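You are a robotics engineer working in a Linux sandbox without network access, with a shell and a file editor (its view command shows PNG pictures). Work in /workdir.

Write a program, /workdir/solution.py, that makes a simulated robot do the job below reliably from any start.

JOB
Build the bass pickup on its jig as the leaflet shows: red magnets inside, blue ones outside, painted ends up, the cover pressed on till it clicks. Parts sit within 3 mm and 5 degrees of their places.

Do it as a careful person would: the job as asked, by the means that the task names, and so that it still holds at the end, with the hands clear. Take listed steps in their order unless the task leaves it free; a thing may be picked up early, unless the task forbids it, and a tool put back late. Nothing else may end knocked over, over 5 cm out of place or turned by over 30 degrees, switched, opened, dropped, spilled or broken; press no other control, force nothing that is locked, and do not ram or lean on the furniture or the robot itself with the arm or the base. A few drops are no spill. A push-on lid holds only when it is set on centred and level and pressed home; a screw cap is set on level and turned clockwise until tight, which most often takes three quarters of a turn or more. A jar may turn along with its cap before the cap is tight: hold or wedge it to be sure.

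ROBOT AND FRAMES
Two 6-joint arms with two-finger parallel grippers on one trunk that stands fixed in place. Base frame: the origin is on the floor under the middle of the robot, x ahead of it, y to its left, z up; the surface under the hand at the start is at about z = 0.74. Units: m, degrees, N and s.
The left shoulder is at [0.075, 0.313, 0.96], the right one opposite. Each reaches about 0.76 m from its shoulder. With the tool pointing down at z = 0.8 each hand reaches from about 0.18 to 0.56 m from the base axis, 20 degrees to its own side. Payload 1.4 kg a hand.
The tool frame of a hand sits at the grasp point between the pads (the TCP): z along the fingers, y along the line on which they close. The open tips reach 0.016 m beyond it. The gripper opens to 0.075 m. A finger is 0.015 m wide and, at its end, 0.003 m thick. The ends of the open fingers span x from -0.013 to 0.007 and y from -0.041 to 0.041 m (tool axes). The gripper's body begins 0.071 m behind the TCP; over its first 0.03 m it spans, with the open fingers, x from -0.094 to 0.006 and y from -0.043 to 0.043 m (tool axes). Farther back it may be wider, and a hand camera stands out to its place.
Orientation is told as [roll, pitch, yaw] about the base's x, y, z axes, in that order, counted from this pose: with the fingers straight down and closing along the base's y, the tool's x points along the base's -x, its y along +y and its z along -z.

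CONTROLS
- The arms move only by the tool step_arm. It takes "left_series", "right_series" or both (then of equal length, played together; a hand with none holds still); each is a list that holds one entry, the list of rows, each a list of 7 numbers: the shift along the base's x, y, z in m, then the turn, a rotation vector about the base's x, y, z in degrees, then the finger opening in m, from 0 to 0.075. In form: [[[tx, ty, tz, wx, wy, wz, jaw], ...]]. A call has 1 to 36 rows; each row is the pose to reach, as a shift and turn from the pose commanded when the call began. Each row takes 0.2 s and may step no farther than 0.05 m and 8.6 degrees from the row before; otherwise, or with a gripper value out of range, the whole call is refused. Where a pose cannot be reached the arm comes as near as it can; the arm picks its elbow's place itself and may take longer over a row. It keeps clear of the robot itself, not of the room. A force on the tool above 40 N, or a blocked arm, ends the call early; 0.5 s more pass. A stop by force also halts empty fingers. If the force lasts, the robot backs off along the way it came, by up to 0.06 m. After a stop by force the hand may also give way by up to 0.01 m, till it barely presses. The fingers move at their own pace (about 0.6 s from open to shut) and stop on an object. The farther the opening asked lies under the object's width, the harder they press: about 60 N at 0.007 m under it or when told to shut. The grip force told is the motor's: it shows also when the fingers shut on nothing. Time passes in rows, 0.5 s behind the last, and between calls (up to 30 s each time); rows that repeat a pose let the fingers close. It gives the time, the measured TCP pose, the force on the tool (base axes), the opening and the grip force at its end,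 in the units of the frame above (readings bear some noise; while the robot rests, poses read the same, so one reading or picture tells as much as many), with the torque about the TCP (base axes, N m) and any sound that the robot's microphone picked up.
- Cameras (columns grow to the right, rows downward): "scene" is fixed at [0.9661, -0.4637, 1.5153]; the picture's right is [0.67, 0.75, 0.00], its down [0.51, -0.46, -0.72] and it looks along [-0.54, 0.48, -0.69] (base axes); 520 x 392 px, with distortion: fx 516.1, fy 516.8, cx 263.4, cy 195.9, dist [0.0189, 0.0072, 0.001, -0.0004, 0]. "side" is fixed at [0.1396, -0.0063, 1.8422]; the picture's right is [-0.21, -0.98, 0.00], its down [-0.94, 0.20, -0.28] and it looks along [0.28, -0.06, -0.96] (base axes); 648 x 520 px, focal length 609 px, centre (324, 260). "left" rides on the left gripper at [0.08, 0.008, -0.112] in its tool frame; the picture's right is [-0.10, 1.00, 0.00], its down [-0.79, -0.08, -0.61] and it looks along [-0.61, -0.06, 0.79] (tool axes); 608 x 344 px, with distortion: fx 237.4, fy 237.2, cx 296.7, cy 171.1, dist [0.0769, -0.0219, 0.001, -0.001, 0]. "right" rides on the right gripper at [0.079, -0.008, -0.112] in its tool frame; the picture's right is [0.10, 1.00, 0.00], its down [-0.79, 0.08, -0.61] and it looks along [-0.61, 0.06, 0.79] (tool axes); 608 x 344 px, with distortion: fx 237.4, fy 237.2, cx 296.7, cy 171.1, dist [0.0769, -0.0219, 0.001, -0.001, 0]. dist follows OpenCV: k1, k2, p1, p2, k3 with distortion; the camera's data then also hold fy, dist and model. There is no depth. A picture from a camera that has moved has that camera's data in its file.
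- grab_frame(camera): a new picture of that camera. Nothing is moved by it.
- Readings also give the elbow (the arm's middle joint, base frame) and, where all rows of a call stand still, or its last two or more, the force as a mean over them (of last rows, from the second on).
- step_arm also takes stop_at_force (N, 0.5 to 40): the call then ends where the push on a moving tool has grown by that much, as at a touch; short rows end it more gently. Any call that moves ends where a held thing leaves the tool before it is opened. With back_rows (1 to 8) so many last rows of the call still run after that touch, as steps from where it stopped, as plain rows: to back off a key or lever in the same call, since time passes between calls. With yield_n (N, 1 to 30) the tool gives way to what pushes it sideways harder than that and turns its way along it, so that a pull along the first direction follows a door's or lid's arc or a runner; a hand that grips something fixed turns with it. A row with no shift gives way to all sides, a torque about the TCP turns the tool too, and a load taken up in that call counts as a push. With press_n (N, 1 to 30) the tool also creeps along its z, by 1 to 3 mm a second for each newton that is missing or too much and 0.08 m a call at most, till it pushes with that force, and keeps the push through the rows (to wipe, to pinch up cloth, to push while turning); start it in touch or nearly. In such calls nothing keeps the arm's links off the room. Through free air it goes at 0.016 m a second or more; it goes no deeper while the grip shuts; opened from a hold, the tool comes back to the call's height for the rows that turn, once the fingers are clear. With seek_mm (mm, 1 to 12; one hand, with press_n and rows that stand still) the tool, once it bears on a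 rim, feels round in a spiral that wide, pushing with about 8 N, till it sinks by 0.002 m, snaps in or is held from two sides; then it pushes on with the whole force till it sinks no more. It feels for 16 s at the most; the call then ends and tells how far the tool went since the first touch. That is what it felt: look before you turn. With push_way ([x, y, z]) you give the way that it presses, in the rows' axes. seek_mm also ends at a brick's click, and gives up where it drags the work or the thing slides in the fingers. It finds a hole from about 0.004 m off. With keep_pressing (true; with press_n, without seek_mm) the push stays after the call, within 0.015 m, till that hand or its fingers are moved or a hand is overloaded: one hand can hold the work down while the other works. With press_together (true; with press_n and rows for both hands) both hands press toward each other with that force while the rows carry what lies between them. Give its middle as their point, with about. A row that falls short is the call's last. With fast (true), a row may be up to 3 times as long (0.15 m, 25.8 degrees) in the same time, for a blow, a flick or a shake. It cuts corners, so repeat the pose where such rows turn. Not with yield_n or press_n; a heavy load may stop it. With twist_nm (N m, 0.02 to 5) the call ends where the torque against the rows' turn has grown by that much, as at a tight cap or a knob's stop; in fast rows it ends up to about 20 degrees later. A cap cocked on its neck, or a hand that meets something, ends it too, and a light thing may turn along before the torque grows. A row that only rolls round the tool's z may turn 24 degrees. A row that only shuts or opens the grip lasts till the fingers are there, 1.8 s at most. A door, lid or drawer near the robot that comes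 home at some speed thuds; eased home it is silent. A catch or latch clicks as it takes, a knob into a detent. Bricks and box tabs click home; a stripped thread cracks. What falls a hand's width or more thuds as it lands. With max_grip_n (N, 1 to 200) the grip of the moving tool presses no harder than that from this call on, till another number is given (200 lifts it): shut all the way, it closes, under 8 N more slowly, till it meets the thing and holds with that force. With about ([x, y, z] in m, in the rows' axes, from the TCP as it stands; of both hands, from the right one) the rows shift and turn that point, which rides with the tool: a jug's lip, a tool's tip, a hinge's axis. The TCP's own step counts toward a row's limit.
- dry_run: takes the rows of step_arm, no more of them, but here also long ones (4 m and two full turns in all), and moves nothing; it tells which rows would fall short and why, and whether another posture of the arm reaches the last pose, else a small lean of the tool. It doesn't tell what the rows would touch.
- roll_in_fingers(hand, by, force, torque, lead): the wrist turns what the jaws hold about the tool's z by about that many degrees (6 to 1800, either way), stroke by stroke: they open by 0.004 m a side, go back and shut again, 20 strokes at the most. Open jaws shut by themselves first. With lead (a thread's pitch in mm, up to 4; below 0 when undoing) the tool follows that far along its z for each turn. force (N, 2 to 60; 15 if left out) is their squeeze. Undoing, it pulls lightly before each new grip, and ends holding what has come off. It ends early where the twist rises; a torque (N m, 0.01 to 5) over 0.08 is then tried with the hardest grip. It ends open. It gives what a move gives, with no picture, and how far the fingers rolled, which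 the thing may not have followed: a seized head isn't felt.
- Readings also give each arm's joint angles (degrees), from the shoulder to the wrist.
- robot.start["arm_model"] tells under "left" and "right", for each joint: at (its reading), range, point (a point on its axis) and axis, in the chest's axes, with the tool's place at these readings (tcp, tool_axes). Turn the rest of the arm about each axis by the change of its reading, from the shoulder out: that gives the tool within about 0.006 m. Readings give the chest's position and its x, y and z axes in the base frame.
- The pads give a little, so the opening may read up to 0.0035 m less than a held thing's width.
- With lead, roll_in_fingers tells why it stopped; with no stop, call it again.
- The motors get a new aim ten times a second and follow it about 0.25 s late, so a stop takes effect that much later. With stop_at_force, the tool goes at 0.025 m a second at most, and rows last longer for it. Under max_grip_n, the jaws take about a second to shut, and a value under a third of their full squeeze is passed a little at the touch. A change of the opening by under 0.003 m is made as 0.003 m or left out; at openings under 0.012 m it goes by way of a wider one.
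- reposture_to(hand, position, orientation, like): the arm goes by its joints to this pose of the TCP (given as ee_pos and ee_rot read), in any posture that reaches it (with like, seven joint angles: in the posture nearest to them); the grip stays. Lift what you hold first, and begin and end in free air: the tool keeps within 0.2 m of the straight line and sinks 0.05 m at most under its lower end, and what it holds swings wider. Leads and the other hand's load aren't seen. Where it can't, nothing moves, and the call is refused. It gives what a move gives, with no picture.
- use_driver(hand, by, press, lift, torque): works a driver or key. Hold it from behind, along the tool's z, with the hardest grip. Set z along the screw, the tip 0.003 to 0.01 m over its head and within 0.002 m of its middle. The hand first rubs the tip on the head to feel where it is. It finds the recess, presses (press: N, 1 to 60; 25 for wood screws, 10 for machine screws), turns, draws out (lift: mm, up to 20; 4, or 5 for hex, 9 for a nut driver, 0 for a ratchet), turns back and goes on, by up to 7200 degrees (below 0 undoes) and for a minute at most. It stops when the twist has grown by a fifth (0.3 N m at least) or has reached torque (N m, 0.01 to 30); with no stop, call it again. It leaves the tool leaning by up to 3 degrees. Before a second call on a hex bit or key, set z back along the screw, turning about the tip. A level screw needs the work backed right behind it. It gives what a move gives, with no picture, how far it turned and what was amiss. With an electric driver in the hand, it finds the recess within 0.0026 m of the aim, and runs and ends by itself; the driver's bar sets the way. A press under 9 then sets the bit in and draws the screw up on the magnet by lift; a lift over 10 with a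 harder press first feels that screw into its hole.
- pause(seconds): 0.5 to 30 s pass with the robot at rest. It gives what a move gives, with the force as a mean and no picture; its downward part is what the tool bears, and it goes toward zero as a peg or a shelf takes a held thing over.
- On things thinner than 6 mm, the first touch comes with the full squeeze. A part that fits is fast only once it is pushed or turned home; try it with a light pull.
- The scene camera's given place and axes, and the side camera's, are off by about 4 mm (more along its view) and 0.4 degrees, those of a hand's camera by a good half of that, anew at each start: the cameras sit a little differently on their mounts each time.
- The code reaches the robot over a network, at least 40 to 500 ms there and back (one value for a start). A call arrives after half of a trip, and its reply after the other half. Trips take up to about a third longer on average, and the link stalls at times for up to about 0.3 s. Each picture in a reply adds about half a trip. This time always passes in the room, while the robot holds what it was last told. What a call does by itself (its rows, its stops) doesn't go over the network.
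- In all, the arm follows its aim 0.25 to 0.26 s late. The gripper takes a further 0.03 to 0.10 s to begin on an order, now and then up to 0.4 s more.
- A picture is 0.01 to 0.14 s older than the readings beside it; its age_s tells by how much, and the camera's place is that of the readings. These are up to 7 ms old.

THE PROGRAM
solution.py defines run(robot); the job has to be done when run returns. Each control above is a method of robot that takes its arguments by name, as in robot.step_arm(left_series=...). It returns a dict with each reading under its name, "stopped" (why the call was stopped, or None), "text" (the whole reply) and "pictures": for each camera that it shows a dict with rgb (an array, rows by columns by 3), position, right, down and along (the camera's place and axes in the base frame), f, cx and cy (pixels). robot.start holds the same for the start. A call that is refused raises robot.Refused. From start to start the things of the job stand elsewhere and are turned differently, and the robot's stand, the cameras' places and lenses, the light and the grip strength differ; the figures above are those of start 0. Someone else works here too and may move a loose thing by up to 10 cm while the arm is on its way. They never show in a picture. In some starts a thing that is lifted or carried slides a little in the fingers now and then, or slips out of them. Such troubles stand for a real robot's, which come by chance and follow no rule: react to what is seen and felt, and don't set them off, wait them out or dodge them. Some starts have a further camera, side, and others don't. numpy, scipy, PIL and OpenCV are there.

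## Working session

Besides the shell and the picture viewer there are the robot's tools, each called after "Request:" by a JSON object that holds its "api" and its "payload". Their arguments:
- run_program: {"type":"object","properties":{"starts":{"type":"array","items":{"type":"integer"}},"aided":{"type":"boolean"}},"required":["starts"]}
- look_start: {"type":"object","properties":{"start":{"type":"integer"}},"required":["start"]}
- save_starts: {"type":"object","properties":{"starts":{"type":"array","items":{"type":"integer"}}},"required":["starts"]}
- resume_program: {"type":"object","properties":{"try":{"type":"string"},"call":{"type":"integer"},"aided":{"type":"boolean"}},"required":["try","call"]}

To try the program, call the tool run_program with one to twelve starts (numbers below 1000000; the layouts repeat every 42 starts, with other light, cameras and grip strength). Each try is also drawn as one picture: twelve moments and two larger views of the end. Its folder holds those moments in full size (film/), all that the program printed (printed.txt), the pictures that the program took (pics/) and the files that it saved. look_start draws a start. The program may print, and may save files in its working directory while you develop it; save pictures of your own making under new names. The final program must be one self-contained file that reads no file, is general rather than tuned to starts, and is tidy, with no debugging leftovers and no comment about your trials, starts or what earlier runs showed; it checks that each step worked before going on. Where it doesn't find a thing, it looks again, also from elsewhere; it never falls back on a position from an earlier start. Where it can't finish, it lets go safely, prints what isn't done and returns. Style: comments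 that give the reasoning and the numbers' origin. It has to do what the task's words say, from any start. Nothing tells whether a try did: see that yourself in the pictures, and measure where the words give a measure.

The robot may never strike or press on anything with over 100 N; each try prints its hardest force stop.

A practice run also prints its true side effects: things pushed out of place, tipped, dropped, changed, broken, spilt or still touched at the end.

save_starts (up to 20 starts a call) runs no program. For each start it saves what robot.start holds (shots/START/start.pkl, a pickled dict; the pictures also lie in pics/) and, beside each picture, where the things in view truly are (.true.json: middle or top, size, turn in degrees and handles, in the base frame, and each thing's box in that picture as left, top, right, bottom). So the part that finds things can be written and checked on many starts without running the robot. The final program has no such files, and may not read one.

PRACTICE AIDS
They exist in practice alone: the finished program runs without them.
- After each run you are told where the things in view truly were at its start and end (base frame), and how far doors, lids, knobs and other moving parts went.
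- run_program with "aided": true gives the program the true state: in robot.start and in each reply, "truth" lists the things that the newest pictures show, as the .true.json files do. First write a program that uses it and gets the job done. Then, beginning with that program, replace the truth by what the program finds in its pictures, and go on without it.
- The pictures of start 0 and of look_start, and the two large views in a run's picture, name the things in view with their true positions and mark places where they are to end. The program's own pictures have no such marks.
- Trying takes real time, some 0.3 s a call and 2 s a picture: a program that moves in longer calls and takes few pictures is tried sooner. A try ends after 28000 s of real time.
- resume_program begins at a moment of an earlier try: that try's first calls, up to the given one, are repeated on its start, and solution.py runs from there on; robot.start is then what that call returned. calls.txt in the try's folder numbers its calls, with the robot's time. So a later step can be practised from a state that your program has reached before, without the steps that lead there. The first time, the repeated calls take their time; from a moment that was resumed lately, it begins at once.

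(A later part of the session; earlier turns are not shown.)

```bash
cd /workdir && cat src/5_plan.py
```

```text
# ---------------------------------------------------------------- choosing how to hold a part

LEANS = np.arange(-52, 53, 4) * DEG
NEVER = 1e6                         # the cost of what can't be done
DETOUR = 5.0                        # the cost of setting a part down on the way

# The openings that the fingers go through, beyond the part's width. Shut, the pads give by 2 mm.
PLAY_TO_TAKE = np.array([-2.0, 12.0])       # twice the arm's worst scatter a side
PLAY_TO_LEAVE = np.array([-2.0, 5.0])       # just clear of it, as the pads spring back


def symmetries(shape):
    """The turns about its upright axis that leave a part as it is."""
    return rigid(turn=np.outer(np.arange(0, 360, {"plate": 180, "upright": 15, "lying": 360}[shape.kind]) * DEG, UP))


def placings(shape):
    """The ways a part may be turned as it is brought to a seat, and the cost of each. A plate's
    holes take 4 degrees of slant about its length, which gains 13 mm of reach."""
    slants = np.array([0, -4, 4] if shape.kind == "plate" else [0]) * DEG
    turns = symmetries(shape)[:, None] @ rigid(turn=np.outer(slants, (1, 0, 0)))
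    return turns.reshape(-1, 4, 4), np.tile(2.5 * (slants != 0), len(turns))


def grasps(shape):
    """The tool's poses in the part's axes (leans x kinds) and the cost of each."""
    length, _, height = shape.size
    if shape.kind == "upright":
        # Its axis should run through the pads, well up from their ends. Leant back, the camera
        # sees magnet and bore from the side, and their depth only badly.
        # Kinds: height on the axis, the depth behind the fingertips that meets it, cost.
        kinds = [(height - 6, 4.5, 0.0), (height - 4, 4.5, 0.7), (height - 7, 2, 1.5), (height - 7, 0, 3.0)]
        poses = [[tool_pose((0, 0, z), 0, lean) @ rigid(depth * UP - FINGERTIP) for z, depth, _ in kinds] for lean in LEANS]
        leaning = (LEANS / DEG - 4) / np.where(LEANS > 4 * DEG, 22, 12)
    elif shape.kind == "lying":
        # It is best taken near its painted end, so that the hand stays off the table once it stands.
        # Where it has rolled against something, a finger wedges it off, or they close on its two ends.
        # Kinds: place of the grip along and across it, yaw, cost.
        kinds = [(x - length / 2, y, yaw, cost) for yaw in (0, np.pi) for x, y, cost in (
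            (3, 0, 1.0), (6, 0, 0.0), (11, 0, 0.3), (5, -9, 9.0), (5, 9, 9.0), (length - 5, -9, 9.0), (length - 5, 9, 9.0))]
        kinds += [(0, y, yaw, 2 + abs(y) / 3) for y in (-6, 0, 6) for yaw in (-np.pi / 2, np.pi / 2)]
        # Leant, the fingertips' lower corner is the middle of the grip; upright, it is half their width aside.
        corners = [tool_pose((np.interp(lean / DEG, (-36, 0, 1, 36), (0, -7.5, 7.5, 0)), 0, 0), 0, lean) @ rigid(-lower_corner(lean)) for lean in LEANS]
        poses = [[flat(x, y, 0.8, yaw) @ corner for x, y, yaw, _ in kinds] for corner in corners]
        leaning = LEANS / DEG / 30
    else:
        # Plates are best held a little toward the camera, which then sees past their near end, and
        # thin ones with the fingertips below their underside. One that is propped on an edge is
        # met by the lower finger first, lest it slip off.
        # Kinds: place along and across the plate, height of the fingertips' lower corner, cost.
        levels = [(0, height - 11, 0.0), (0, height - 7, 1.0)]
        if height < 6:
            levels = [(0, -2, 0.0), (0, 0.4, 0.8), (-2.5, 1.3, 3.0), (2.5, 1.3, 3.0), (-2.5, 2.6, 5.0), (2.5, 2.6, 5.0)]
        kinds = [(x, y, z, cost + more) for x, cost in ((-10, 0), (-18, 0.4), (-2, 0.5), (8, 1.5), (-27, 2.5), (20, 4)) for y, z, more in levels]
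        poses = [[tool_pose((x, y, z + 7.5 * abs(np.sin(lean))), 0, lean) @ rigid(-FINGERTIP) for x, y, z, _ in kinds] for lean in LEANS]
        leaning = LEANS / DEG / (14 if height < 6 else 20)
    return np.array(poses), np.array(kinds)[:, -1] + leaning[:, None] ** 2


def effort(bench, arm, tools, gaps, part):
    """The cost of coming down to each pose with the fingers at each of the gaps: NEVER if it is
    out of reach or the hand would touch anything but the part, and more the nearer either is.
    The last degrees of room are dear, as a closer look may move the goal by some mm."""
    shape, tools = tools.shape[:-2], tools.reshape(-1, 4, 4)
    costs, hand = np.full(len(tools), NEVER), hand_spheres(*gaps)
    q, room = arm.joints(tools)
    open_ = np.flatnonzero(room > 1.5)
    if len(open_):
        open_ = open_[bench.clearance(arm.spheres(q[open_], hand), part) > -0.1]
    if len(open_):
        room = np.minimum(room[open_], arm.joints(drawn_back(tools[open_], 35), q[open_])[1] + 1)
        spheres, up = arm.spheres(q[open_], hand), (drawn_back(tools[open_], 1) - tools[open_])[:, None, :, 3]
        spare = np.min([bench.clearance(spheres + rise * up, part) for rise in (4, 14, 30)], 0)
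        cost = (np.maximum(12 - room, 0) / 5) ** 2 + np.maximum(6.5 - room, 0) ** 2 + np.maximum(3.5 - spare, 0) ** 2 / 2
        costs[open_] = np.where((room > 1.5) & (spare > 0), cost, NEVER)
    return costs.reshape(shape)


class Seat:
    """Where a part of a colour goes, relative to the thing that bears it. entry: how far above
    that it meets the pins or the bore that guide it; 0 for a place on the table. passing: the
    seat of a guide that it has to pass before."""

    def __init__(self, colour, base, offset, entry=0.0, passing=None):
        self.colour, self.base, self.offset, self.entry = colour, base, offset, entry
        self.guides = [passing, self] if passing else [self]

    @property
    def pose(self):
        return self.base.pose @ self.offset

    @property
    def drop(self):
        """How high over its seat the part is let go. One that is guided slides the last few mm,
        which keeps the fingers off what lies under it and off the magnets beside it."""
        return (5.5 if self.colour in UPRIGHT_MAGNET else 3) if self.entry else 0.5

    def offset_of(self, pose, shape):
        """How far a part in that pose is beside and above the seat, and how far it is turned."""
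        off = min(to_twist(inv(self.pose @ symmetries(shape)) @ pose), key=lambda off: norm(off[3:]))
        return norm(off[:2]), off[2], norm(off[3:5] if shape.kind == "upright" else off[3:])


class Route:
    """One pick and place: the arm, the part's pose as it is taken (one of its symmetries), the
    tool's pose in those axes, and the seat."""

    def __init__(self, cost, arm, part, turn, grasp, seat):
        self.cost, self.arm, self.part, self.turn, self.grasp, self.seat = cost, arm, part, turn, grasp, seat

    @property
    def tool(self):
        return self.part.pose @ self.turn @ self.grasp


def table_seats(bench, part, posture=np.eye(4)):
    """Free places on the table between the robot and the jig, where both hands reach."""
    places = np.array([(x, y, TABLE) for x in range(310, 480, 20) for y in range(-160, 161, 20)], float)
    spare = bench.clearance(np.c_[places + 5 * UP, np.zeros(len(places))][:, None], part, table=0)
    costs = norm(places[:, :2] - (400, 0), axis=1) - 2 * np.minimum(spare, 90)
    costs[spare < min(part.shape.size[0] / 2 + 20, spare.max())] = NEVER
    yaws, seats = np.arange(0, 360 / len(symmetries(part.shape)), 45) * DEG, []
    for _ in range(3):
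        if costs.min() < NEVER:
            place = places[costs.argmin()]
            costs[norm(places - place, axis=1) < 70] = NEVER
            seats += [Seat(part.shape.colour, bench.jig, inv(bench.jig.pose) @ flat(*place, yaw) @ posture) for yaw in yaws]
    return seats


def goals(bench, part, seats):
    """Where a part is to go next. A lying magnet is first stood on the table. The hand can lean
    by under 40 degrees either way there, so the magnet is let go 14 degrees short of upright,
    on its foot's rim. It would topple from 23 degrees on; from 14 it rights itself."""
    if part.shape.kind == "lying":
        return table_seats(bench, part, rigid(turn=(0, 76 * DEG, 0)) @ flat(-part.shape.size[0] / 2, 0, 0))
    return [seat for seat in seats if seat.colour == part.shape.colour]


def plan(bench, arms, parts, seats, chance):
    """The cheapest way to bring one of the parts to a seat of its colour. Where no grasp suits
    both ends, the route ends on the table, from where the part can be taken anew or by the other
    hand. chance(shape) gives random costs."""
    def costs(arm, part, poses, play):      # poses x leans x kinds
        tools, widths = poses[:, None, None] @ grasps(part.shape)[0], part.shape.width_in(grasps(part.shape)[0][0])
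        table = np.empty(tools.shape[:3])
        for width in set(widths):
            table[:, :, widths == width] = effort(bench, arm, tools[:, :, widths == width], width + play, part)
        return table

    def best(arm, part, total, seat):
        turn, lean, kind = np.unravel_index(total.argmin(), total.shape)
        return Route(total.min(), arm, part, symmetries(part.shape)[turn], grasps(part.shape)[0][lean, kind], seat)

    takes, puts, routes, ends = {}, {}, [], {part: goals(bench, part, seats) for part in parts}
    for part in parts:
        turns, slanting = placings(part.shape)
        for arm in arms:
            take = costs(arm, part, part.pose @ symmetries(part.shape), PLAY_TO_TAKE) + grasps(part.shape)[1]
            takes[arm, part] = take + chance((len(LEANS), 1)) + chance(take.shape[2])
            for seat in ends[part]:
                if (arm, seat) not in puts:
                    put = costs(arm, part, lifted(seat.pose, seat.drop) @ turns, PLAY_TO_LEAVE)
                    puts[arm, seat] = (put + slanting[:, None, None]).min(0) + chance(1)
                routes.append(best(arm, part, takes[arm, part] + puts[arm, seat], seat))
    if min(route.cost for route in routes) > DETOUR + 2:
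        part = min(takes, key=lambda pair: takes[pair].min())[1]
        for rest in table_seats(bench, part):
            there = {arm: costs(arm, part, rest.pose @ symmetries(part.shape), PLAY_TO_TAKE).min(0) for arm in arms}
            onward = min((there[arm] + grasps(part.shape)[1] + puts[arm, seat]).min() for arm in arms for seat in ends[part])
            # Setting down goes with any grasp of a lean if it goes with the highest.
            down = {arm: cost if part.shape.kind == "lying" else cost.min(1, keepdims=True) for arm, cost in there.items()}
            routes += [best(arm, part, takes[arm, part] + down[arm] + onward + DETOUR, rest) for arm in arms]
    return min(routes, key=lambda route: route.cost)
```

```bash
cd /workdir && sed -n 1,260p src/6_job.py
```

```text
# ---------------------------------------------------------------- the job

MOVED_A_LITTLE = spread(6, 6, 1, 2, 2, 6)
JUST_GRIPPED = spread(1.2, 1.2, 1.2, 0.7, 2.5, 0.5)     # the pads leave a plate free to turn about y only
MAGNET_GRIPPED = spread(0.7, 0.3, 0.5, 0.4, 0.6, 0.01)  # pictures tell little of its depth and tilt
SLIPPED = spread(5, 1, 5, 1, 8, 1)
MAGNET_SLIPPED = spread(0.7, 0.3, 5, 0.4, 4, 0.01)     # its weight draws it along its axis
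JUST_LEFT = spread(1.2, 1.2, 3, 2.5, 2.5, 1.5)
MAGNET_LEFT = spread(0.5, 0.5, 3, 1, 1, 0.01)
GRIP = 45.0                         # N
AIMS = [(0, 0), (0, 0), (0.8, 0), (-0.8, 0), (0, 0.6), (0, -0.6), (0, 0)]     # beside the guides, try by try
SETBACKS = 10                       # so many are put up with for one part
ROUNDS = 90                         # four times what the job takes without any

# Places from which the table is looked over, in rounds: back from the jig, across to the hand's
# own side, height, and yaw toward the other side.
LOOKOUTS = ([(110, 90, 890, 0), (110, 220, 890, 0), (110, 330, 890, 0)],
            [(200, 360, 880, 0), (200, 190, 880, 0), (200, 30, 880, 0)],
            [(70, 10, 860, 30), (60, 160, 860, 40), (50, 290, 860, 40), (70, 420, 870, 40)],
            [(50, 340, 850, -50), (50, 200, 850, -50), (60, 70, 850, -50), (170, 70, 850, -70)])


class Builder:
    """Carries the job out, one part after the other."""

    def __init__(self, robot):
        self.bench = bench = Bench()
        self.arms = [Arm(robot, name, bench.belief) for name in ("left", "right")]
        self.parked = set(self.arms)
        self.random, self.setbacks = np.random.default_rng(0), 0        # setbacks at the present step
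        self.seated = {}            # seat: the part that has been seen to sit in it
        baseplate, coil, top_plate, _ = bench.plates
        # The leaflet's steps. The baseplate rests on a pad 1.1 mm over the jig. Guides: the jig's
        # pins, the baseplate's pins, the coil's bores, the red magnets, and for the cover the top
        # plate's rim and then the coil's.
        self.steps = {
            "baseplate": [Seat("brass", bench.jig, flat(0, 0, 16.1), 11)],
            "coil": [Seat("copper", baseplate, flat(0, 0, 5), 10)],
            "magnets": [Seat(colour, coil, flat(x, 0, 0), 14) for x, colour in zip(BORES, ("blue", "red", "red", "blue"))],
            "top plate": [Seat("black", coil, flat(0, 0, 14), 12)],
            "cover": [Seat("cream", coil, np.eye(4), 14, passing=Seat("cream", top_plate, np.eye(4), 4))],
        }

    # -- getting about

    def travel(self, arm, goal):
        """Takes the hand to a pose by way of the air over the parts. The way is made higher, and
        drawn back from the leaflet, until it passes everything with room to spare."""
        if arm in self.parked:
            for other in self.arms:
                self.park(other)
            self.parked.discard(arm)
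            arm.command_known = False
        arm.settle_command()
        start, body, ways = arm.pose(), arm.body(), []
        if arm.joints(goal)[1] < -3:
            raise Trouble(f"the {arm.name} arm does not reach that far")
        for back, height in ((0, 0), (0, 790), (0, 815), (0, 850), (50, 850), (110, 880), (170, 910)):
            out, over = (rigid((-back, 0, max(0, height - (apply(pose, body[:, :3])[:, 2] - body[:, 3]).min()))) @ pose
                         for pose in (start, goal))
            up, down = np.vstack([arm.q, arm.line(start, out)]), np.vstack([arm.line(over, goal), arm.within_limits(arm.joints(goal)[0])])
            path = np.vstack([up, np.linspace(up[-1], down[0], 40), down])
            spare = self.bench.clearance(arm.spheres(path, body))
            # Far from its ends the way needs more room, as the arm trails its aim at speed.
            to_ends = np.min([norm((arm.pose(path) - pose)[:, :3, 3], axis=1) for pose in (start, goal)], 0)
            wanted = np.minimum(min(spare[0], spare[-1], 8) - 1 + to_ends / 6, 22)
            ways.append(((spare - wanted).min(), path[1:]))
            if ways[-1][0] >= 0:
                break
        self.must(arm, arm.follow(max(ways, key=lambda way: way[0])[1]))

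    def park(self, arm):
        if arm not in self.parked:
            self.travel(arm, tool_pose((260, 400 * arm.side, 940)))
            self.parked.add(arm)

    @staticmethod
    def must(arm, done):
        if arm.load and arm.gap < arm.load_width - 5:
            raise Trouble(f"the {arm.load.name} slipped out of the fingers")
        if not done:
            raise Trouble(f"the {arm.name} arm stopped short: {arm.reply['stopped'] or 'out of reach'}")

    # -- looking

    def survey(self):
        """Looks over the table with both hands and finds all loose parts anew, from more places
        as long as something is missing."""
        bench, views, adrift = self.bench, [], []
        for part in bench.boards + bench.plates + bench.magnets:
            if part not in self.seated.values():
                bench.forget(part)
        try:
            for lookouts in LOOKOUTS:
                for arm in sorted(self.arms, key=self.parked.__contains__):
                    for back, across, height, yaw in lookouts:
                        x, y = ((520, 0) if bench.jig.pose is None else bench.jig.pose[:2, 3]) - 3 * self.chance(2)
                        self.travel(arm, arm.within_reach(tool_pose((x - back, y + arm.side * across, height), -arm.side * yaw * DEG)))
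                        views.append(arm.look())
                        if not bench.sight_jig(views[-1]) and bench.jig.pose is None:
                            adrift.append(views[-1])
                if bench.jig.pose is not None:
                    while adrift:
                        bench.sight_jig(adrift.pop())
                    bench.find_slabs(views)
                    if bench.leaflet is None:
                        bench.find_leaflet(views)
                    bench.find_magnets(views)
                    note("survey", *[f"\n  {t.name} {t.pose[:3, 3].round(1)} {yaw_of(t.pose) / DEG:.0f} {tilt_of(t.pose) / DEG:.0f}" for t in bench.known()])
                    if all(part.pose is not None for part in bench.plates + bench.magnets):
                        return
        finally:
            for view in views:
                bench.belief.drop(view)

    def look(self, arm, part=None, slack=np.zeros((6, 6))):
        """Takes a picture and measures the part in the hand, the plates near it and, last, the
        given part, whose fit is returned."""
        bench, view = self.bench, arm.look()
        try:
            if arm.load:
                foot = np.r_[(arm.pose() @ arm.hold)[:3, 3], 0]
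                if arm.load.shape.kind == "plate" or bench.clearance(foot[None]) > 15:      # a bore's rim can pass for a magnet's
                    self.measure_load(arm, view)
                view.held = [(arm.load.shape, inv(arm.mount) @ arm.hold)]
            for thing in bench.known():
                if thing is not part and thing not in bench.magnets and norm((thing.pose - arm.pose())[:2, 3]) < thing.shape.size[0] / 2 + 70:
                    bench.measure(view, thing)
            if part:
                fit = bench.measure(view, part)
                return fit if fit.good or not slack.any() else bench.measure(view, part, slack=slack)
        finally:
            bench.belief.drop(view)

    def inspect(self, part):
        """Measures a part from the front, 40 degrees off the vertical, where its height shows."""
        arm = min(self.arms, key=self.parked.__contains__)
        self.travel(arm, arm.within_reach(tool_pose(part.pose[:3, 3] + (part.shape.size[2] + 55) * UP, 0, -20 * DEG)))
        if not self.look(arm, part, MOVED_A_LITTLE).good:
            raise Trouble(f"the {part.name} is not where it should be")

    def measure_load(self, arm, view):
        """The part is taken to lie as it was gripped, unless it fits much better as if it had
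        slid. The fingers often shade it, so its colour doesn't count here."""
        shape, expected = arm.load.shape.in_air, inv(arm.mount) @ arm.gripped
        doubt, slipped = (JUST_GRIPPED, SLIPPED) if shape.kind == "plate" else (MAGNET_GRIPPED, MAGNET_SLIPPED)
        if shape.kind == "lying":       # it only goes to the table, and is seen end on
            return
        fit = view.polish(shape, inv(arm.mount) @ arm.hold, expected, doubt, ())
        if fit.edges < 0.8:
            fit = max(fit, view.fit(shape, expected, doubt), key=lambda fit: fit.edges)
        if fit.edges < 0.6:
            slid, top = view.fit(shape, expected, slipped), shape.size[2] * UP
            moved = norm(view.project(point(slid.pose, top)) - view.project(point(fit.pose, top)))
            if slid.edges > max(fit.edges + 0.3, 0.7) and (shape.kind == "plate" or moved > 2):
                fit = slid
        if fit.edges < 0.5 and shape.kind == "plate":
            raise Trouble(f"the {arm.load.name} is not seen in the hand")
        change = to_twist(inv(expected) @ fit.pose)
        if change @ np.linalg.solve(doubt, change) > 12 and fit.edges > 0.7:
            fit = view.polish(shape, fit.pose, expected, slipped, ())
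            note("slid", change, to_twist(inv(expected) @ fit.pose))
            arm.gripped = arm.mount @ fit.pose
        note_fit(view, shape, fit)
        arm.hold = arm.mount @ fit.pose

    # -- taking a part

    def take(self, route):
        """Picks a part up. Returns False, with the hand still over it, if from nearby the part
        turns out to lie so differently that its route should be planned anew."""
        bench, arm, part, planned = self.bench, route.arm, route.part, route.tool
        width, height = part.shape.width_in(route.grasp), part.shape.size[2]
        arm.opening = width + PLAY_TO_TAKE[1]
        for each in self.arms:
            each.snapped = False
        self.travel(arm, drawn_back(planned, 60))
        if not self.look(arm, part, MOVED_A_LITTLE).good:
            raise Trouble(f"the {part.name} is not where it was")
        if norm((route.tool - planned)[:3, 3]) > 8 or norm(turn_of(inv(planned) @ route.tool)) > 8 * DEG:
            note("replan", to_twist(inv(planned) @ route.tool))
            return False
        low = height < 6 or part.shape.kind == "lying"      # the fingertips go down to what it lies on
        self.descend(arm, part, route.turn @ route.grasp, min(height, 12) + 10, (-2.5, 0.6) if low else (-2, 1.6),
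                     {"plate": 4, "upright": 1.8, "lying": 2.5}[part.shape.kind], 3)
        short = apply(inv(part.pose) @ arm.pose(), TIP_CORNERS)[:, 2].min()
        if height < 6 and short > 0.5:      # nearly shut, the fingers get lower beside a propped plate
            arm.opening = width + 3
            self.must(arm, arm.slide_to(lifted(arm.pose(), -short), free=False))
        self.must(arm, arm.grip(0, max_grip_n=GRIP))
        note("gap", arm.gap)
        if not width - 4 < arm.gap < width + 1.5:
            raise Trouble(f"the fingers did not close on the {part.name}")
        hold = inv(arm.pose()) @ part.pose @ route.turn
        # The pads centre the part and square it with themselves.
        across = hold[:3, np.abs(hold[1, :3]).argmax()]
        hold[:3, :3] = rigid(turn=np.cross(across, (0, np.sign(across[1]), 0)))[:3, :3] @ hold[:3, :3]
        hold[1, 3] = 0
        arm.load, arm.hold, arm.gripped = part, hold, hold
        bench.forget(part)
        self.must(arm, arm.slide_to(lifted(arm.pose(), 30)))
        self.look(arm)
        note("hold", to_twist(inv(hold) @ arm.hold))
        return True

    def descend(self, arm, part, tool, rise, heights, along, across):
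        """Brings the empty hand down by rise to a pose in the part's axes: to between two heights
        from it, and within so much along and across the fingers. What a descent misses is
        allowed for in the next."""
        (low, high), allowance = heights, np.zeros(3)
        up = (drawn_back(part.pose @ tool, 1) - part.pose @ tool)[:3, 3]
        middle = (low + high) / 2 * up
        for attempt in range(7):
            self.must(arm, arm.slide_to(drawn_back(part.pose @ tool, rise)))
            fit = self.look(arm, part, MOVED_A_LITTLE)
            if not fit.good and (attempt or fit.seen > 0.5 and fit.colour < 0.1):
                raise Trouble(f"the {part.name} is not where it was")
            self.must(arm, arm.slide_to(rigid(allowance + middle) @ part.pose @ tool, free=low + high > -1))
            self.look(arm, part)
            error, closing = point(arm.pose(), FINGERTIP) - point(part.pose @ tool, FINGERTIP), arm.pose()[:3, 1]
            note("descend", part.name, error, error @ closing)
            if (low - 0.25 * attempt < error @ up < high + 0.15 * attempt and abs(error @ closing) < across
                    and abs(error @ np.cross(closing, up)) < along + 0.2 * attempt):
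                return
            allowance -= 0.5 * np.clip(error - middle, -4, 4)
        raise Trouble(f"the fingers do not get down to the {part.name}")

    # -- setting it down

    def way_down(self, arm, seat):
        """The least cost of bringing the held part to a seat, the part's turn there, and how high
        it is let go: higher than planned if it lies deeper in the hand than planned."""
        drops, (turns, slanting) = seat.drop + np.arange(4), placings(arm.load.shape)
        tools = np.array([lifted(seat.pose, drop) @ turns @ inv(arm.hold) for drop in drops])
        costs = effort(self.bench, arm, tools, arm.load_width + PLAY_TO_LEAVE, None) + slanting + 1.5 * (drops[:, None] - seat.drop)
        drop, turn = np.unravel_index(costs.argmin(), costs.shape)
        return costs.min(), turns[turn], drops[drop]

    def deliver(self, arm, seat):
        """Brings the held part onto its guides and leaves it there."""
        part = arm.load
        for attempt in range(len(AIMS)):
            cost, turn, drop = self.way_down(arm, seat)
            note("deliver", cost, drop, tilt_of(turn) / DEG)
            if cost >= NEVER:
                raise Trouble(f"the {part.name} lies so in the hand that it can't go to its seat")
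            first, aim = seat.guides[0], turn @ flat(*AIMS[attempt], 0)
            self.travel(arm, lifted(first.pose, first.entry + 26) @ turn @ inv(arm.hold))
            self.look(arm)
            if self.line_up(arm, first, aim) and all(self.coax(arm, guide, aim) for guide in seat.guides) and self.lower(arm, seat, turn, drop):
                self.leave(arm, seat.pose, seat.base)
                return
            self.must(arm, arm.slide_to(lifted(arm.pose(), 16), free=False))
        raise Trouble(f"the {part.name} does not go down")

    def lower(self, arm, seat, turn, drop):
        """Takes the held part down its guides to where it is let go, with a light push if it rubs."""
        above = seat.offset_of(arm.pose() @ arm.hold, arm.load.shape)[1]
```

```bash
cd /workdir && sed -n 260,500p src/6_job.py
```

```text
        above = seat.offset_of(arm.pose() @ arm.hold, arm.load.shape)[1]
        for force in (0, 4):
            if above < drop + 1.5:
                return True
            if force:
                self.must(arm, arm.push(arm.hold[:3, 3], force))
            else:
                self.must(arm, arm.slide_to(lifted(seat.pose, drop - 1.5) @ turn @ inv(arm.hold), pace=4, free=False))
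            self.look(arm)
            above = seat.offset_of(arm.pose() @ arm.hold, arm.load.shape)[1]
            note("down", *seat.offset_of(arm.pose() @ arm.hold, arm.load.shape))
        return above < seat.entry - 5

    def set_down(self, arm, seats):
        """Puts the held part on the table, at the handiest of the seats. If it lies so in the
        hand that none suits, it goes down as it hangs."""
        (cost, turn, drop), seat = min(((self.way_down(arm, seat), seat) for seat in seats), key=lambda way: way[0][0])
        tool, part = lifted(seat.pose, drop) @ turn @ inv(arm.hold), arm.load
        note("deliver", cost, drop)
        if cost >= NEVER:
            tool, body = arm.within_reach(rigid((seat.pose - arm.pose())[:3, 3]) @ arm.pose()), arm.body()
            tool = lifted(tool, TABLE - (apply(tool, body[:, :3])[:, 2] - body[:, 3]).min())
        self.travel(arm, lifted(tool, 22))
        self.look(arm)
        self.must(arm, arm.slide_to(lifted(tool, -2), pace=5, free=False))
        self.must(arm, arm.push(FINGERTIP, 1.0))
        pose = arm.pose() @ arm.hold
        note("down", pose[:3, 3], tilt_of(pose) / DEG)
        if part.shape.kind == "lying" and tilt_of(pose) > 60 * DEG:
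            pose, part.shape = rigid(point(pose, (part.shape.size[0] / 2, 0, 6))), UPRIGHT_MAGNET[part.shape.colour]
        self.leave(arm, flat(*pose[:2, 3], TABLE, yaw_of(pose)), self.bench.jig)
        self.inspect(part)
        note("left", part.name, part.pose[:3, 3])

    def leave(self, arm, pose, base):
        """Lets go of the held part, which should then come to rest at that pose."""
        part = arm.load
        self.let_go(arm)
        self.bench.put(part, pose, JUST_LEFT if part.shape.kind == "plate" else MAGNET_LEFT, base)

    def let_go(self, arm):
        """Opens just clear of what is between the fingers, rises, and then opens wide."""
        arm.load = None
        self.must(arm, arm.grip(max(arm.opening, arm.gap + PLAY_TO_LEAVE[1] + 1)))
        self.must(arm, arm.slide_to(lifted(arm.pose(), 30)))
        self.must(arm, arm.grip(75))

    def gauge(self, arm, seat, turn):
        """Looks, and returns the held part's twist from where it meets a seat's guides, the turns
        of shoulder and wrist that take it there, and what each of the wrist's turns does to it."""
        self.look(arm)
        pose, count = arm.pose() @ arm.hold, 4 if arm.load.shape.kind == "plate" else 3
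        moving, steered = [1, 3, 4, 5][:count], [0, 1, 2, 5][:count]
        off = to_twist(inv(lifted(seat.pose, seat.entry) @ turn) @ pose)
        rates, change, wanted = arm.rates(pose, arm.true()), np.zeros(6), -off
        wanted[2] = min(wanted[2] - 0.5, 0)
        change[moving] = np.linalg.solve(rates[np.ix_(steered, moving)], wanted[steered])
        note("thread", off, change / DEG)
        return off, change, rates * change * WRIST

    def line_up(self, arm, seat, turn):
        """Brings the held part from over its guides down to them. Moves of the whole arm scatter
        by more than the lead-ins catch. So the wrist alone lines the part up, allowing for the arc
        on which the shoulder alone then lowers it. Returns False if the part hangs aslant."""
        reach = arm.load.shape.size[0] / 2 - 6
        self.must(arm, arm.slide_to(lifted(seat.pose, seat.entry + 5.5) @ turn @ inv(arm.hold)))
        for step in range(10):
            off, change, shares = self.gauge(arm, seat, turn)
            x, y, *_, yaw = shares.sum(1)
            if norm(off[3:5]) > 4 * DEG or reach * abs(off[4]) > 2:
                return False
            if np.hypot(x, abs(y) + reach * abs(yaw)) < 0.5 + 0.08 * step or off[2] - reach * abs(off[4]) < 0.3:
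                break
            self.must(arm, arm.trim(change * (np.maximum(norm(shares[:2], axis=0), reach * abs(shares[5])) > 0.3)))
        self.must(arm, arm.dip(change[1] + 0.6 * DEG))
        return True

    def coax(self, arm, seat, turn):
        """Returns whether the held part gets onto the guides. While it stays on top of them it is
        pushed lightly and rubbed round and round, ever wider."""
        reach = arm.load.shape.size[0] / 2 - 6
        for wiggle in (2, 4, 5.5, 7, 0):
            off, change, _ = self.gauge(arm, seat, turn)
            beside, high_end = norm(off[:2]), off[2] + reach * abs(off[4])
            # An error along the line of sight shows both beside and below.
            if beside < 5 and high_end < -2.5 - max(beside - 1.5, 0):
                note("threaded")
                return True
            if not wiggle or off[2] < 1 and beside > 4 or abs(off[4]) > 5 * DEG:
                break
            self.must(arm, arm.push(arm.hold[:3, 3], 3, change * WRIST, wiggle))
        if arm.load.shape.kind == "upright" and not wiggle and -3 < off[2] < 7:
            # It rests on the rim, some 0.3 mm down the chamfer, which tells its depth in the picture.
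            sight = (arm.hold - arm.mount)[:3, 3]
            arm.gripped = arm.hold = rigid(-0.7 * (off[2] + 0.3) * sight / (arm.pose()[2, :3] @ sight)) @ arm.hold
        note("missed")
        return False

    def press(self, part):
        """Presses on a part that is on its guides, in steps of rising force, till it clicks. The
        fingertips go to either side of the row of magnets or, on the cover, beyond its ends."""
        bench, (_, width, height) = self.bench, part.shape.size
        corners, ways = lower_corner(LEANS), []
        for arm, (yaw, gap) in product(self.arms, [(0, max(width - 13, 0))] + [(90 * DEG, 75)] * (part.shape is COVER)):
            tools = symmetries(part.shape)[:, None] @ [tool_pose(height * UP, yaw, lean) @ rigid(-tip) for lean, tip in zip(LEANS, corners)]
            costs = effort(bench, arm, lifted(part.pose @ tools, 1), [gap], part) + (LEANS / (15 * DEG)) ** 2 + yaw + self.chance(1)
            turn, lean = np.unravel_index(costs.argmin(), costs.shape)
            ways.append((costs.min(), arm, gap, tools[turn, lean], corners[lean]))
        cost, arm, gap, tool, corner = min(ways, key=lambda way: way[0])
        note("press", arm.name, gap, tilt_of(tool) / DEG - 180, cost)
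        if cost >= NEVER:
            raise Trouble(f"no hand can press on the {part.name}")
        arm.opening = gap
        self.travel(arm, lifted(part.pose @ tool, 40))
        self.look(arm, part)
        self.descend(arm, part, tool, 16, (-3, 0.6), 4, 2)
        for force in (4, 10, 15, 20, 24, 28, 32, 35, 38) if part.shape is COVER else (4, 8):
            if not self.snapped:
                done = arm.push(corner, force, wiggle=2 * (force < 9))
                note("pushed", force, arm.reply[arm.name + "_wrist_force"], arm.swell, point(inv(part.pose) @ arm.pose(), corner))
                if not done:
                    break
        arm.settle_command()
        arm.ease()
        self.let_go(arm)
        bench.belief.loosen(part, JUST_LEFT)

    @property
    def snapped(self):
        return any(arm.snapped for arm in self.arms)

    # -- the whole job

    def open_seats(self):
        """The empty seats of the first step that isn't done."""
        for seats in self.steps.values():
            if any(seat not in self.seated for seat in seats):
                return [seat for seat in seats if seat not in self.seated]
        return []

    def advance(self, seats):
        """Does the next thing toward filling one of the seats."""
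        bench = self.bench
        parts = [part for part in bench.plates + bench.magnets if part.pose is not None and part not in self.seated.values()
                 and any(seat.colour == part.shape.colour for seat in seats)]
        if not parts:
            raise Trouble(f"the {seats[0].colour} part is not found")
        arrived = [part for part in parts if bench.jig.covers(part.pose[:3, 3])]
        if any(self.settle(part, seats) for part in arrived):
            return
        route = plan(bench, self.arms, arrived or parts, seats, self.chance)
        note("route", route.part.name, describe(route))
        if route.cost >= NEVER:
            raise Trouble(f"no hand gets at the {route.part.name}")
        if not self.take(route):
            return
        if route.seat.entry:
            self.deliver(route.arm, route.seat)
        else:
            self.set_down(route.arm, [route.seat])

    def chance(self, shape):
        """Random numbers that grow with each setback, so that what failed isn't simply repeated."""
        return self.random.random(shape) * 2 * min(self.setbacks, 5)

    def settle(self, part, seats):
        """Checks a part that is on the jig, and presses it home if it is on its guides but not
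        down. Returns whether it then sits in one of the seats."""
        for pressed in (False, True):
            self.inspect(part)
            seat = min((seat for seat in seats if seat.colour == part.shape.colour), key=lambda seat: norm((seat.pose - part.pose)[:2, 3]))
            beside, above, turned = seat.offset_of(part.pose, part.shape)
            note("left", part.name, beside, above, turned / DEG)
            if beside > 2 or above > seat.entry - 3 or turned > 8 * DEG or part.shape.kind == "lying":
                return False
            if self.snapped if part.shape is COVER else above < (1.8 if part.shape.kind == "plate" else 2.5):
                self.seat(part, seat)
                return True
            if not pressed:
                self.press(part)
        if part.shape is COVER:
            raise Trouble("the cover does not click")
        return False

    def seat(self, part, seat):
        """Notes that a part sits in its seat, which then tells its pose best. Only the top plate
        has so much play that it is measured again, as the cover has to pass it."""
        self.bench.put(part, seat.pose, SEATED_LOOSELY if part.shape is TOP_PLATE else SEATED, seat.base)
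        self.seated[seat], self.setbacks = part, 0
        if part.shape is TOP_PLATE:
            self.inspect(part)
            note("top plate", to_twist(inv(seat.pose) @ part.pose))

    def free_hands(self):
        """After a setback: a part that is still held is set down on the table."""
        for arm in self.arms:
            if arm not in self.parked and (arm.load or arm.opening < 75):
                arm.settle_command()
                if arm.load and arm.grip(0) and arm.gap > arm.load_width - 5:
                    self.must(arm, arm.slide_to(lifted(arm.pose(), 35)))
                    self.set_down(arm, table_seats(self.bench, arm.load))
                else:
                    self.let_go(arm)

    def build(self):
        """Works through the steps. After a setback it frees the hands and looks everything over anew."""
        sure = False
        for _ in range(ROUNDS):
            if not self.open_seats() or self.setbacks >= SETBACKS:
                return
            try:
                if not sure:
                    self.free_hands()
                    self.survey()
                    sure = True
                self.advance(self.open_seats())
            except Trouble as trouble:
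                print("Setback:", trouble)
                note("TROUBLE", trouble)
                self.setbacks, sure = self.setbacks + 1, False

    def finish(self):
        """Leaves the hands empty and clear of the work, and tells how far the job has got."""
        for action in [self.free_hands] + [lambda arm=arm: self.park(arm) for arm in self.arms]:
            for _ in range(3):
                try:
                    action()
                    break
                except Trouble as trouble:
                    print("While clearing away:", trouble)
        undone = [name for name, seats in self.steps.items() if any(seat not in self.seated for seat in seats)]
        print("Not done: " + ", ".join(undone) if undone else "The pickup is built and its cover has clicked.")


def run(robot):
    builder = Builder(robot)
    try:
        builder.build()
    finally:
        builder.finish()
```

```bash
cd /workdir && cat src/3_arm.py
```

```text
# ---------------------------------------------------------------- the arms

JOINTS = [0, 1, 3, 4, 5, 6]         # of the seven readings the third is no joint

# How far each joint trails its aim while it slides (friction over stiffness), as measured.
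LAG = np.array([0.45, 1.35, 0.8, 0.7, 0.72, 0.65]) * DEG
SHOULDER, WRIST = np.eye(6)[1], np.array([0, 0, 0, 1, 1, 1])
STIFFNESS = np.array([80, 80, 80, 10, 10, 10]) * 1000.0     # N mm per radian, from pushes on the table


class Offsets:
    """What is to be added to the readings of six joints."""

    def __init__(self, covariance):
        self.values, self.covariance = np.zeros(6), covariance

    def nudge(self, change):
        self.values = self.values + change


class Arm:
    """One arm: its kinematics, its camera, and moves that allow for the joints' friction."""

    def __init__(self, robot, name, belief):
        self.robot, self.name, self.belief, self.side = robot, name, belief, 1 if name == "left" else -1
        start = robot.start
        model, chest = start["arm_model"][name], np.eye(4)
        chest[:3, :3], chest[:3, 3] = np.transpose(start["chest axes"]), 1000 * np.array(start["chest position"])
        self.zero, self.limits = (np.array(model[key])[JOINTS] * DEG for key in ("at", "range"))
        self.points = apply(chest, 1000 * np.array(model["point"])[JOINTS])
        self.axes = np.array(model["axis"])[JOINTS] @ chest[:3, :3].T
        self.axes /= norm(self.axes, axis=1, keepdims=True)
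        self.generators = np.zeros((6, 4, 4))
        self.generators[:, :3, :3] = np.cross(np.eye(3), self.axes[:, None])
        self.generators[:, :3, 3] = np.cross(self.points, self.axes)
        self.rest = chest @ rigid(1000 * np.array(model["tcp"]), turn_of(np.transpose(model["tool_axes"])))

        # The readings are off by a few mm but by up to 6 degrees at the fingertips, as the task
        # says. Fixed joint offsets of that effect explain it, but for a share that goes with posture.
        working = np.array([10, 45, 70, 65, 90, 10]) * DEG
        per_twist = inv(self.rates(self.forward(working)[0], working))
        self.bias = Offsets(per_twist @ spread(4, 4, 4, 2.2, 2.8, 3) @ per_twist.T)
        self.sag = Offsets(np.eye(6) * (0.3 * DEG) ** 2)
        for offsets in (self.bias, self.sag):
            belief.add(offsets, offsets.covariance)
        self.snapped = False                # whether a snap has been heard
        self.take_reading(start)
        self.aim, self.last_seen = self.q.copy(), (self.q.copy(), 0.0)
        self.command, self.command_known = self.forward(self.q)[0], False
        self.lags = np.array([LAG, LAG])    # backward and forward
        self.opening, self.wood = 75.0, None
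        self.load = self.hold = self.gripped = None     # the part in the hand; its pose on the tool now and at first
        self.told_mounts, self.mount, self.mount_seen = [], None, False
        self.take_picture(start["pictures"][name])

    # -- kinematics

    def forward(self, q):
        """The tool's pose at joint angles q (... x 6), and each joint's axis and a point on it."""
        pose, axes, points = np.eye(4), [], []
        angles = (q - self.zero)[..., None, None]
        for j, generator in enumerate(self.generators):
            angle = angles[..., j, :, :]
            pose = pose @ (np.eye(4) + np.sin(angle) * generator + (1 - np.cos(angle)) * (generator @ generator))
            axes.append(pose[..., :3, :3] @ self.axes[j])
            points.append(point(pose, self.points[j]))
        return pose @ self.rest, np.stack(axes, -2), np.stack(points, -2)

    def inverse(self, poses, q=None):
        """Joint angles for the pose(s), regardless of limits, and how far they miss (mm).
        Without a first guess it starts from a bent arm that points at the pose. Steps are
        damped by the error itself, lest they fold the elbow over."""
        if q is None:
            reach = poses[..., :2, 3] - self.points[0, :2]
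            swing = -np.arctan2(reach[..., 1], reach[..., 0])
            roll = swing + np.arctan2(poses[..., 0, 1], poses[..., 1, 1])
            q = np.stack(np.broadcast_arrays(swing, 50 * DEG, 75 * DEG, 55 * DEG, 90 * DEG, roll), -1)
        for _ in range(25):
            pose, axes, points = self.forward(q)
            error = np.concatenate([(poses - pose)[..., :3, 3], 200 * turn_of(poses @ np.swapaxes(pose * [1, 1, 1, 0], -1, -2))], -1)
            if np.abs(error).max() < 0.01:
                break
            rates = np.concatenate([np.cross(axes, pose[..., None, :3, 3] - points), 200 * axes], -1)
            damping = (5 + 0.4 * (error ** 2).sum(-1))[..., None, None] * np.eye(6)
            q = q + np.linalg.solve(rates @ np.swapaxes(rates, -1, -2) + damping, rates @ error[..., None])[..., 0]
        return (q + np.pi) % (2 * np.pi) - np.pi, norm(error, axis=-1)

    def true(self, q=None):
        """The true joint angles at the readings q (by default the present ones)."""
        return (self.q if q is None else q) + self.bias.values + self.sag.values

    def pose(self, q=None):
        """Where the tool truly is when the joints read q."""
        return self.forward(self.true(q))[0]

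    def rates(self, target, angles):
        """The twist of a pose that rides with the tool, per unit turn of each joint."""
        _, axes, points = self.forward(angles)
        return np.hstack([np.cross(axes, target[:3, 3] - points) @ target[:3, :3], axes @ target[:3, :3]]).T

    def joints(self, poses, near=None):
        """The readings at which the tool is truly at the pose(s), and the room left to the
        nearest limit in degrees (below 0: out of reach). The elbow is straight at 14 degrees;
        within 12 degrees of that it no longer governs the reach, so that counts as its limit."""
        shift = self.bias.values + self.sag.values
        q, miss = self.inverse(poses, None if near is None else near + shift)
        q = q - shift
        low, high = q + np.minimum(shift, 0), q + np.maximum(shift, 0)      # of reading and true angle
        room = np.minimum(low - self.limits[:, 0], self.limits[:, 1] - high).min(-1)
        room = np.minimum(room, (low[..., 2] - 26 * DEG) / 2)
        return q, np.where(miss < 0.5, room / DEG, -99.0)

    def spheres(self, q, in_tool):
        """Spheres that ride with the tool, in the room, and the wrist's motor on either side."""
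        pose, axes, _ = self.forward(self.true(q))
        motors = point(pose, (-44, 0, -166))[..., None, :] + np.array([[-65], [65]]) * axes[..., 4:5, :]
        middles = np.concatenate([apply(pose, in_tool[:, :3]), motors], -2)
        return np.concatenate([middles, np.broadcast_to(np.r_[in_tool[:, 3], 36, 36][:, None], middles.shape[:-1] + (1,))], -1)

    # -- readings and pictures

    def call(self, control, **arguments):
        try:
            return getattr(self.robot, control)(**arguments)
        except self.robot.Refused as refusal:
            raise Trouble(f"{control} was refused: {refusal}") from None

    def take_reading(self, reply):
        self.reply = reply
        self.q = np.array(reply[self.name + "_joint angles"])[JOINTS] * DEG
        self.gap = 1000 * reply[self.name + "_finger_gap"]
        self.snapped |= bool(re.search("heard:.*(snap|click)", reply.get("text", "")))

    def take_picture(self, picture):
        """The camera's place, as told with a picture, shows whether a joint has slipped since the
        last reading. Its told place on the tool is the mean of all so far. It truly sits a few mm
        off that; its picture of the wide open fingers tells by how much."""
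        axes = np.transpose([picture["right"], picture["down"], picture["along"]])
        camera = rigid(1000 * np.array(picture["position"]), turn_of(axes))
        tool = self.forward(self.q)[0]
        self.told_mounts.append(to_twist(inv(tool) @ camera))
        told = from_twist(np.mean(self.told_mounts, 0))
        rates, doubt = self.rates(tool, self.q), spread(0.4, 0.4, 0.4, 0.03, 0.03, 0.03) / (0.15 * DEG) ** 2
        self.q = self.q + rates.T @ np.linalg.solve(rates @ rates.T + doubt, to_twist(inv(tool) @ camera @ inv(told)))
        if not self.mount_seen:
            fit = View(picture).fit(finger_shape(self.gap), inv(told), spread(2.5, 2.5, 2.5, 0.1, 0.1, 0.1))
            self.mount_seen = self.gap > 70 and fit.edges > 0.85
            self.mount = inv(fit.pose) if self.mount_seen else told

    def look(self):
        """Takes a picture. The share of the offsets that goes with posture and load fades as
        these change; the baseplate's weight about doubles it."""
        picture = self.call("grab_frame", camera=self.name)["pictures"][self.name]
        self.take_picture(picture)
        (q, weight), self.last_seen = self.last_seen, (self.q.copy(), self.weight)
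        self.sag.covariance = np.eye(6) * ((0.3 + 0.13 * self.weight) * DEG) ** 2
        self.belief.fade(self.sag, np.exp(-0.015 - np.abs(self.q - q).max() / (40 * DEG) - abs(self.weight - weight) / 2))
        view = View(picture, (self.mount, self.gap), self.wood)
        view.pose, self.wood = self.pose() @ self.mount, view.wood
        rates = self.rates(view.pose, self.true())
        self.belief.add(view, spread(0.05, 0.05, 0.05, 0.01, 0.01, 0.01), (self.bias, rates), (self.sag, rates))
        return view

    # -- moves

    def send(self, aims, **options):
        """Gives the joints these aims, one per row. Returns whether all rows ran."""
        chain = [self.aim]
        for aim in aims:            # a row may be 50 mm and 8.6 degrees long
            step = to_twist(inv(self.forward(chain[-1])[0]) @ self.forward(aim)[0])
            chain += list(np.linspace(chain[-1], aim, int(max(norm(step[:3]) / 45, norm(step[3:]) / (7.5 * DEG))) + 2)[1:])
        chain = np.array(chain[1:])
        while len(chain):           # a call has 36 rows at most, and its turns stay unambiguous
            poses = self.forward(chain[:36])[0]
            turns = turn_of(poses @ inv(self.command)) / DEG
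            count = np.r_[norm(turns, axis=1) > 100, True].argmax()
            rows = np.c_[(poses - self.command)[:, :3, 3] / 1000, turns, np.full(len(poses), self.opening / 1000)]
            self.take_reading(self.call("step_arm", **{self.name + "_series": [rows[:count].tolist()]}, **options))
            self.aim, self.command, chain = chain[count - 1], poses[count - 1], chain[count:]
            if self.reply["stopped"] or "out of reach" in self.reply["text"]:
                self.aim, self.command, self.command_known = self.q.copy(), self.forward(self.q)[0], False
                return False
        return True

    def follow(self, path, pace=30.0, free=True):
        """Goes along a path of readings at up to pace mm a row, easing in and out. Each joint's
        aim leads by its lag, so that the joint itself keeps to the path. The lags differ by a third
        between arms and postures, so they are learnt from moves that end in free air."""
        path = np.vstack([self.q, path])
        poses = self.forward(path)[0]
        steps = to_twist(inv(poses[:-1]) @ poses[1:])
        along = np.r_[0, np.cumsum(np.maximum(norm(steps[:, :3], axis=1), 250 * norm(steps[:, 3:], axis=1)) + 1e-6)]
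        count = int(1.3 * along[-1] / pace) + 4
        speeds = np.minimum(np.minimum(np.arange(1, count + 1) / 2, np.arange(count, 0, -1) ** 2 / 16), 1)
        marks = np.r_[0, np.cumsum(speeds)] / speeds.sum() * along[-1]
        rows = np.transpose([np.interp(marks, along, joint) for joint in path.T])
        aims, ways, runs = [], np.zeros(6), np.zeros(6)
        for row, step in zip(rows[1:], np.diff(rows, axis=0)):
            ways = np.where(np.abs(step) > 0.01 * DEG, np.sign(step), ways)
            runs = np.where(runs * ways > 0, runs, 0) + step
            aims.append(self.within_limits(row + self.bearing(row) + ways * self.lags[(ways > 0) * 1, range(6)]))
        done = self.send(aims + aims[-1:])
        if done and free:
            self.learn_lags(0.3 * np.array([-1 * (runs < -0.8 * DEG), runs > 0.8 * DEG]) * (rows[-1] - self.q))
        return done

    def learn_lags(self, changes):
        self.lags = np.clip(self.lags + changes, 0.3 * LAG, 2 * LAG)

    def lead(self, q, local, force):
        """How far the aims must lead the joints to exert a force at a point of the tool."""
        pose, axes, points = self.forward(self.true(q))
        return (np.cross(point(pose, local) - points, force) * axes).sum(1) / STIFFNESS

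    @property
    def load_width(self):
        return self.load.shape.width_in(inv(self.hold))

    @property
    def weight(self):
        return WEIGHT[self.load.shape.colour] if self.load else 0.0

    def bearing(self, q):
        """The lead that bears the part in the hand; the robot bears its own weight by itself."""
        return self.lead(q, self.hold[:3, 3], self.weight * UP) if self.load else np.zeros(6)

    def settle_command(self):
        """Rows count from the commanded pose, which isn't told. At the start and after a stop of
        either arm it is near the measured one; a move by the joints to there makes it exact."""
        if not self.command_known:
            self.aim, self.command, self.command_known = self.q.copy(), self.forward(self.q)[0], True
            angles = Rotation.from_matrix((self.command @ FINGERS_DOWN)[:3, :3]).as_euler("xyz", degrees=True)
            with suppress(Trouble):         # it is refused close to the robot's body
                self.take_reading(self.call("reposture_to", hand=self.name, position=(self.command[:3, 3] / 1000).tolist(),
                                            orientation=angles.tolist(), like=self.reply[self.name + "_joint angles"]))

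    def within_limits(self, q):
        return np.clip(q, *(self.limits + [0.3 * DEG, -0.3 * DEG]).T)

    def within_reach(self, pose):
        """The pose, drawn toward the shoulder as far as it takes to reach it with ease."""
        poses = rigid(np.outer(np.linspace(0, 0.5, 26), (self.points[0] - pose[:3, 3]) * (1, 1, 0))) @ pose
        return poses[(self.joints(poses)[1] > 7).argmax()]

    def line(self, start, end):
        """The readings along the straight line between two poses, without those that take a
        straight elbow, and as far as the limits allow."""
        turn, shift = turn_of(end @ inv(start)), (end - start)[:3, 3]
        shares = np.linspace(0, 1, int(norm(shift) / 12) + 3)[1:, None]
        poses = rigid(turn=shares * turn) @ start
        poses[:, :3, 3] = start[:3, 3] + shares * shift
        q, room = self.joints(poses)
        return self.within_limits(q[(room > -99) & (q[:, 2] > 20 * DEG)])

    def slide_to(self, pose, pace=12.0, free=True):
        return self.follow(np.vstack([self.q, self.line(self.pose(), pose)]), pace, free)

    def trim(self, change):
        """Turns wrist joints by less than they would jump if simply told to. Their aims swing
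        about the goal, ever less, which leaves them within 0.15 degrees of it. The other joints
        are aimed at where they are, so they stick."""
        goal, moving = self.q + change, change != 0
        swings = np.r_[np.linspace(2.2, 1, 13) * (-1) ** np.arange(13), 0]
        leads = (self.lags[1] - self.lags[0]) / 2 + np.outer(swings, LAG)
        done = self.send(self.within_limits(goal + self.bearing(goal) + leads * moving))
        self.learn_lags(0.5 * np.outer((-1, 1), (goal - self.q) * moving))
        return done

    def dip(self, angle):
        """Lowers the hand by the shoulder alone."""
        aims = self.q + self.bearing(self.q) + np.outer([0.5, 0.85, 1, 1], SHOULDER * angle) + SHOULDER * self.lags[1]
        return self.send(self.within_limits(aims))

    def pushing(self, q, local, force):
        """The aims with which a point of the tool presses down. The joints are so soft that a
        hard push takes a command far beyond the tool, and at 150 mm the arm counts as blocked.
        So the push slants as much as it takes to stay under that, up to what friction holds."""
        def aims(vector):
            return self.within_limits(q + self.lead(q, local, vector) + SHOULDER * self.lags[1])

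        def beyond(vector):
            return (self.forward(aims(vector))[0] - self.forward(q)[0])[:3, 3]

        outward = -beyond(-force * UP) * (1, 1, 0)
        for slant in np.arange(0, 0.51, 0.025):
            vector = force * (slant * outward / norm(outward) - UP)
            if norm(beyond(vector)) < 138:
                break
        note_swell(self, None, (slant, norm(beyond(vector))))
        return aims(vector)

    def push(self, local, force, change=np.zeros(6), wiggle=0.0):
        """Presses down with a point of the tool, on what it touches or nearly so. With wiggle the
        wrist's aims go round meanwhile. At 2 lags that only frees the joints to yield to a lead-in;
        from there the circles swell to so many lags, each worth 0.6 N, and shrink again."""
        aim, count = self.pushing(self.q + change, local, force), int(4 + 4 * wiggle) if wiggle else 1
        rounds, widths = np.arange(count) * np.pi / 2, 2 + (wiggle - 2) * np.sin(np.linspace(0, np.pi, count))
        circles = np.c_[np.zeros((count, 3)), widths * np.cos(rounds), widths * np.sin(rounds), 2 * np.cos(0.75 * rounds)]
        return self.send(self.within_limits(np.vstack([np.linspace(self.aim, aim, 4)[1:], aim + circles * LAG * (wiggle > 0), aim])))

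    def ease(self):
        """Takes back any push."""
        return self.send(self.within_limits(np.linspace(self.aim, self.q + self.bearing(self.q), 5)[1:]))

    def grip(self, opening, **options):
        """Moves the fingers alone, with the joints at ease; the rows give them time."""
        self.opening = float(np.clip(opening, 0, 75))
        return self.send([self.within_limits(self.q)] * 4, **options)

    def body(self):
        """Spheres that fill the hand and points on the part in it, in the tool's axes."""
        spheres = hand_spheres(max(self.gap, self.opening))
        if self.load is None:
            return spheres
        length, width, height = self.load.shape.size
        box = [(x, y, z) for x in np.linspace(-length / 2, length / 2, 9) for y in (-width / 2, 0, width / 2) for z in (0, height)]
        return np.vstack([spheres, np.c_[apply(self.hold, box), np.zeros(len(box))]])
```

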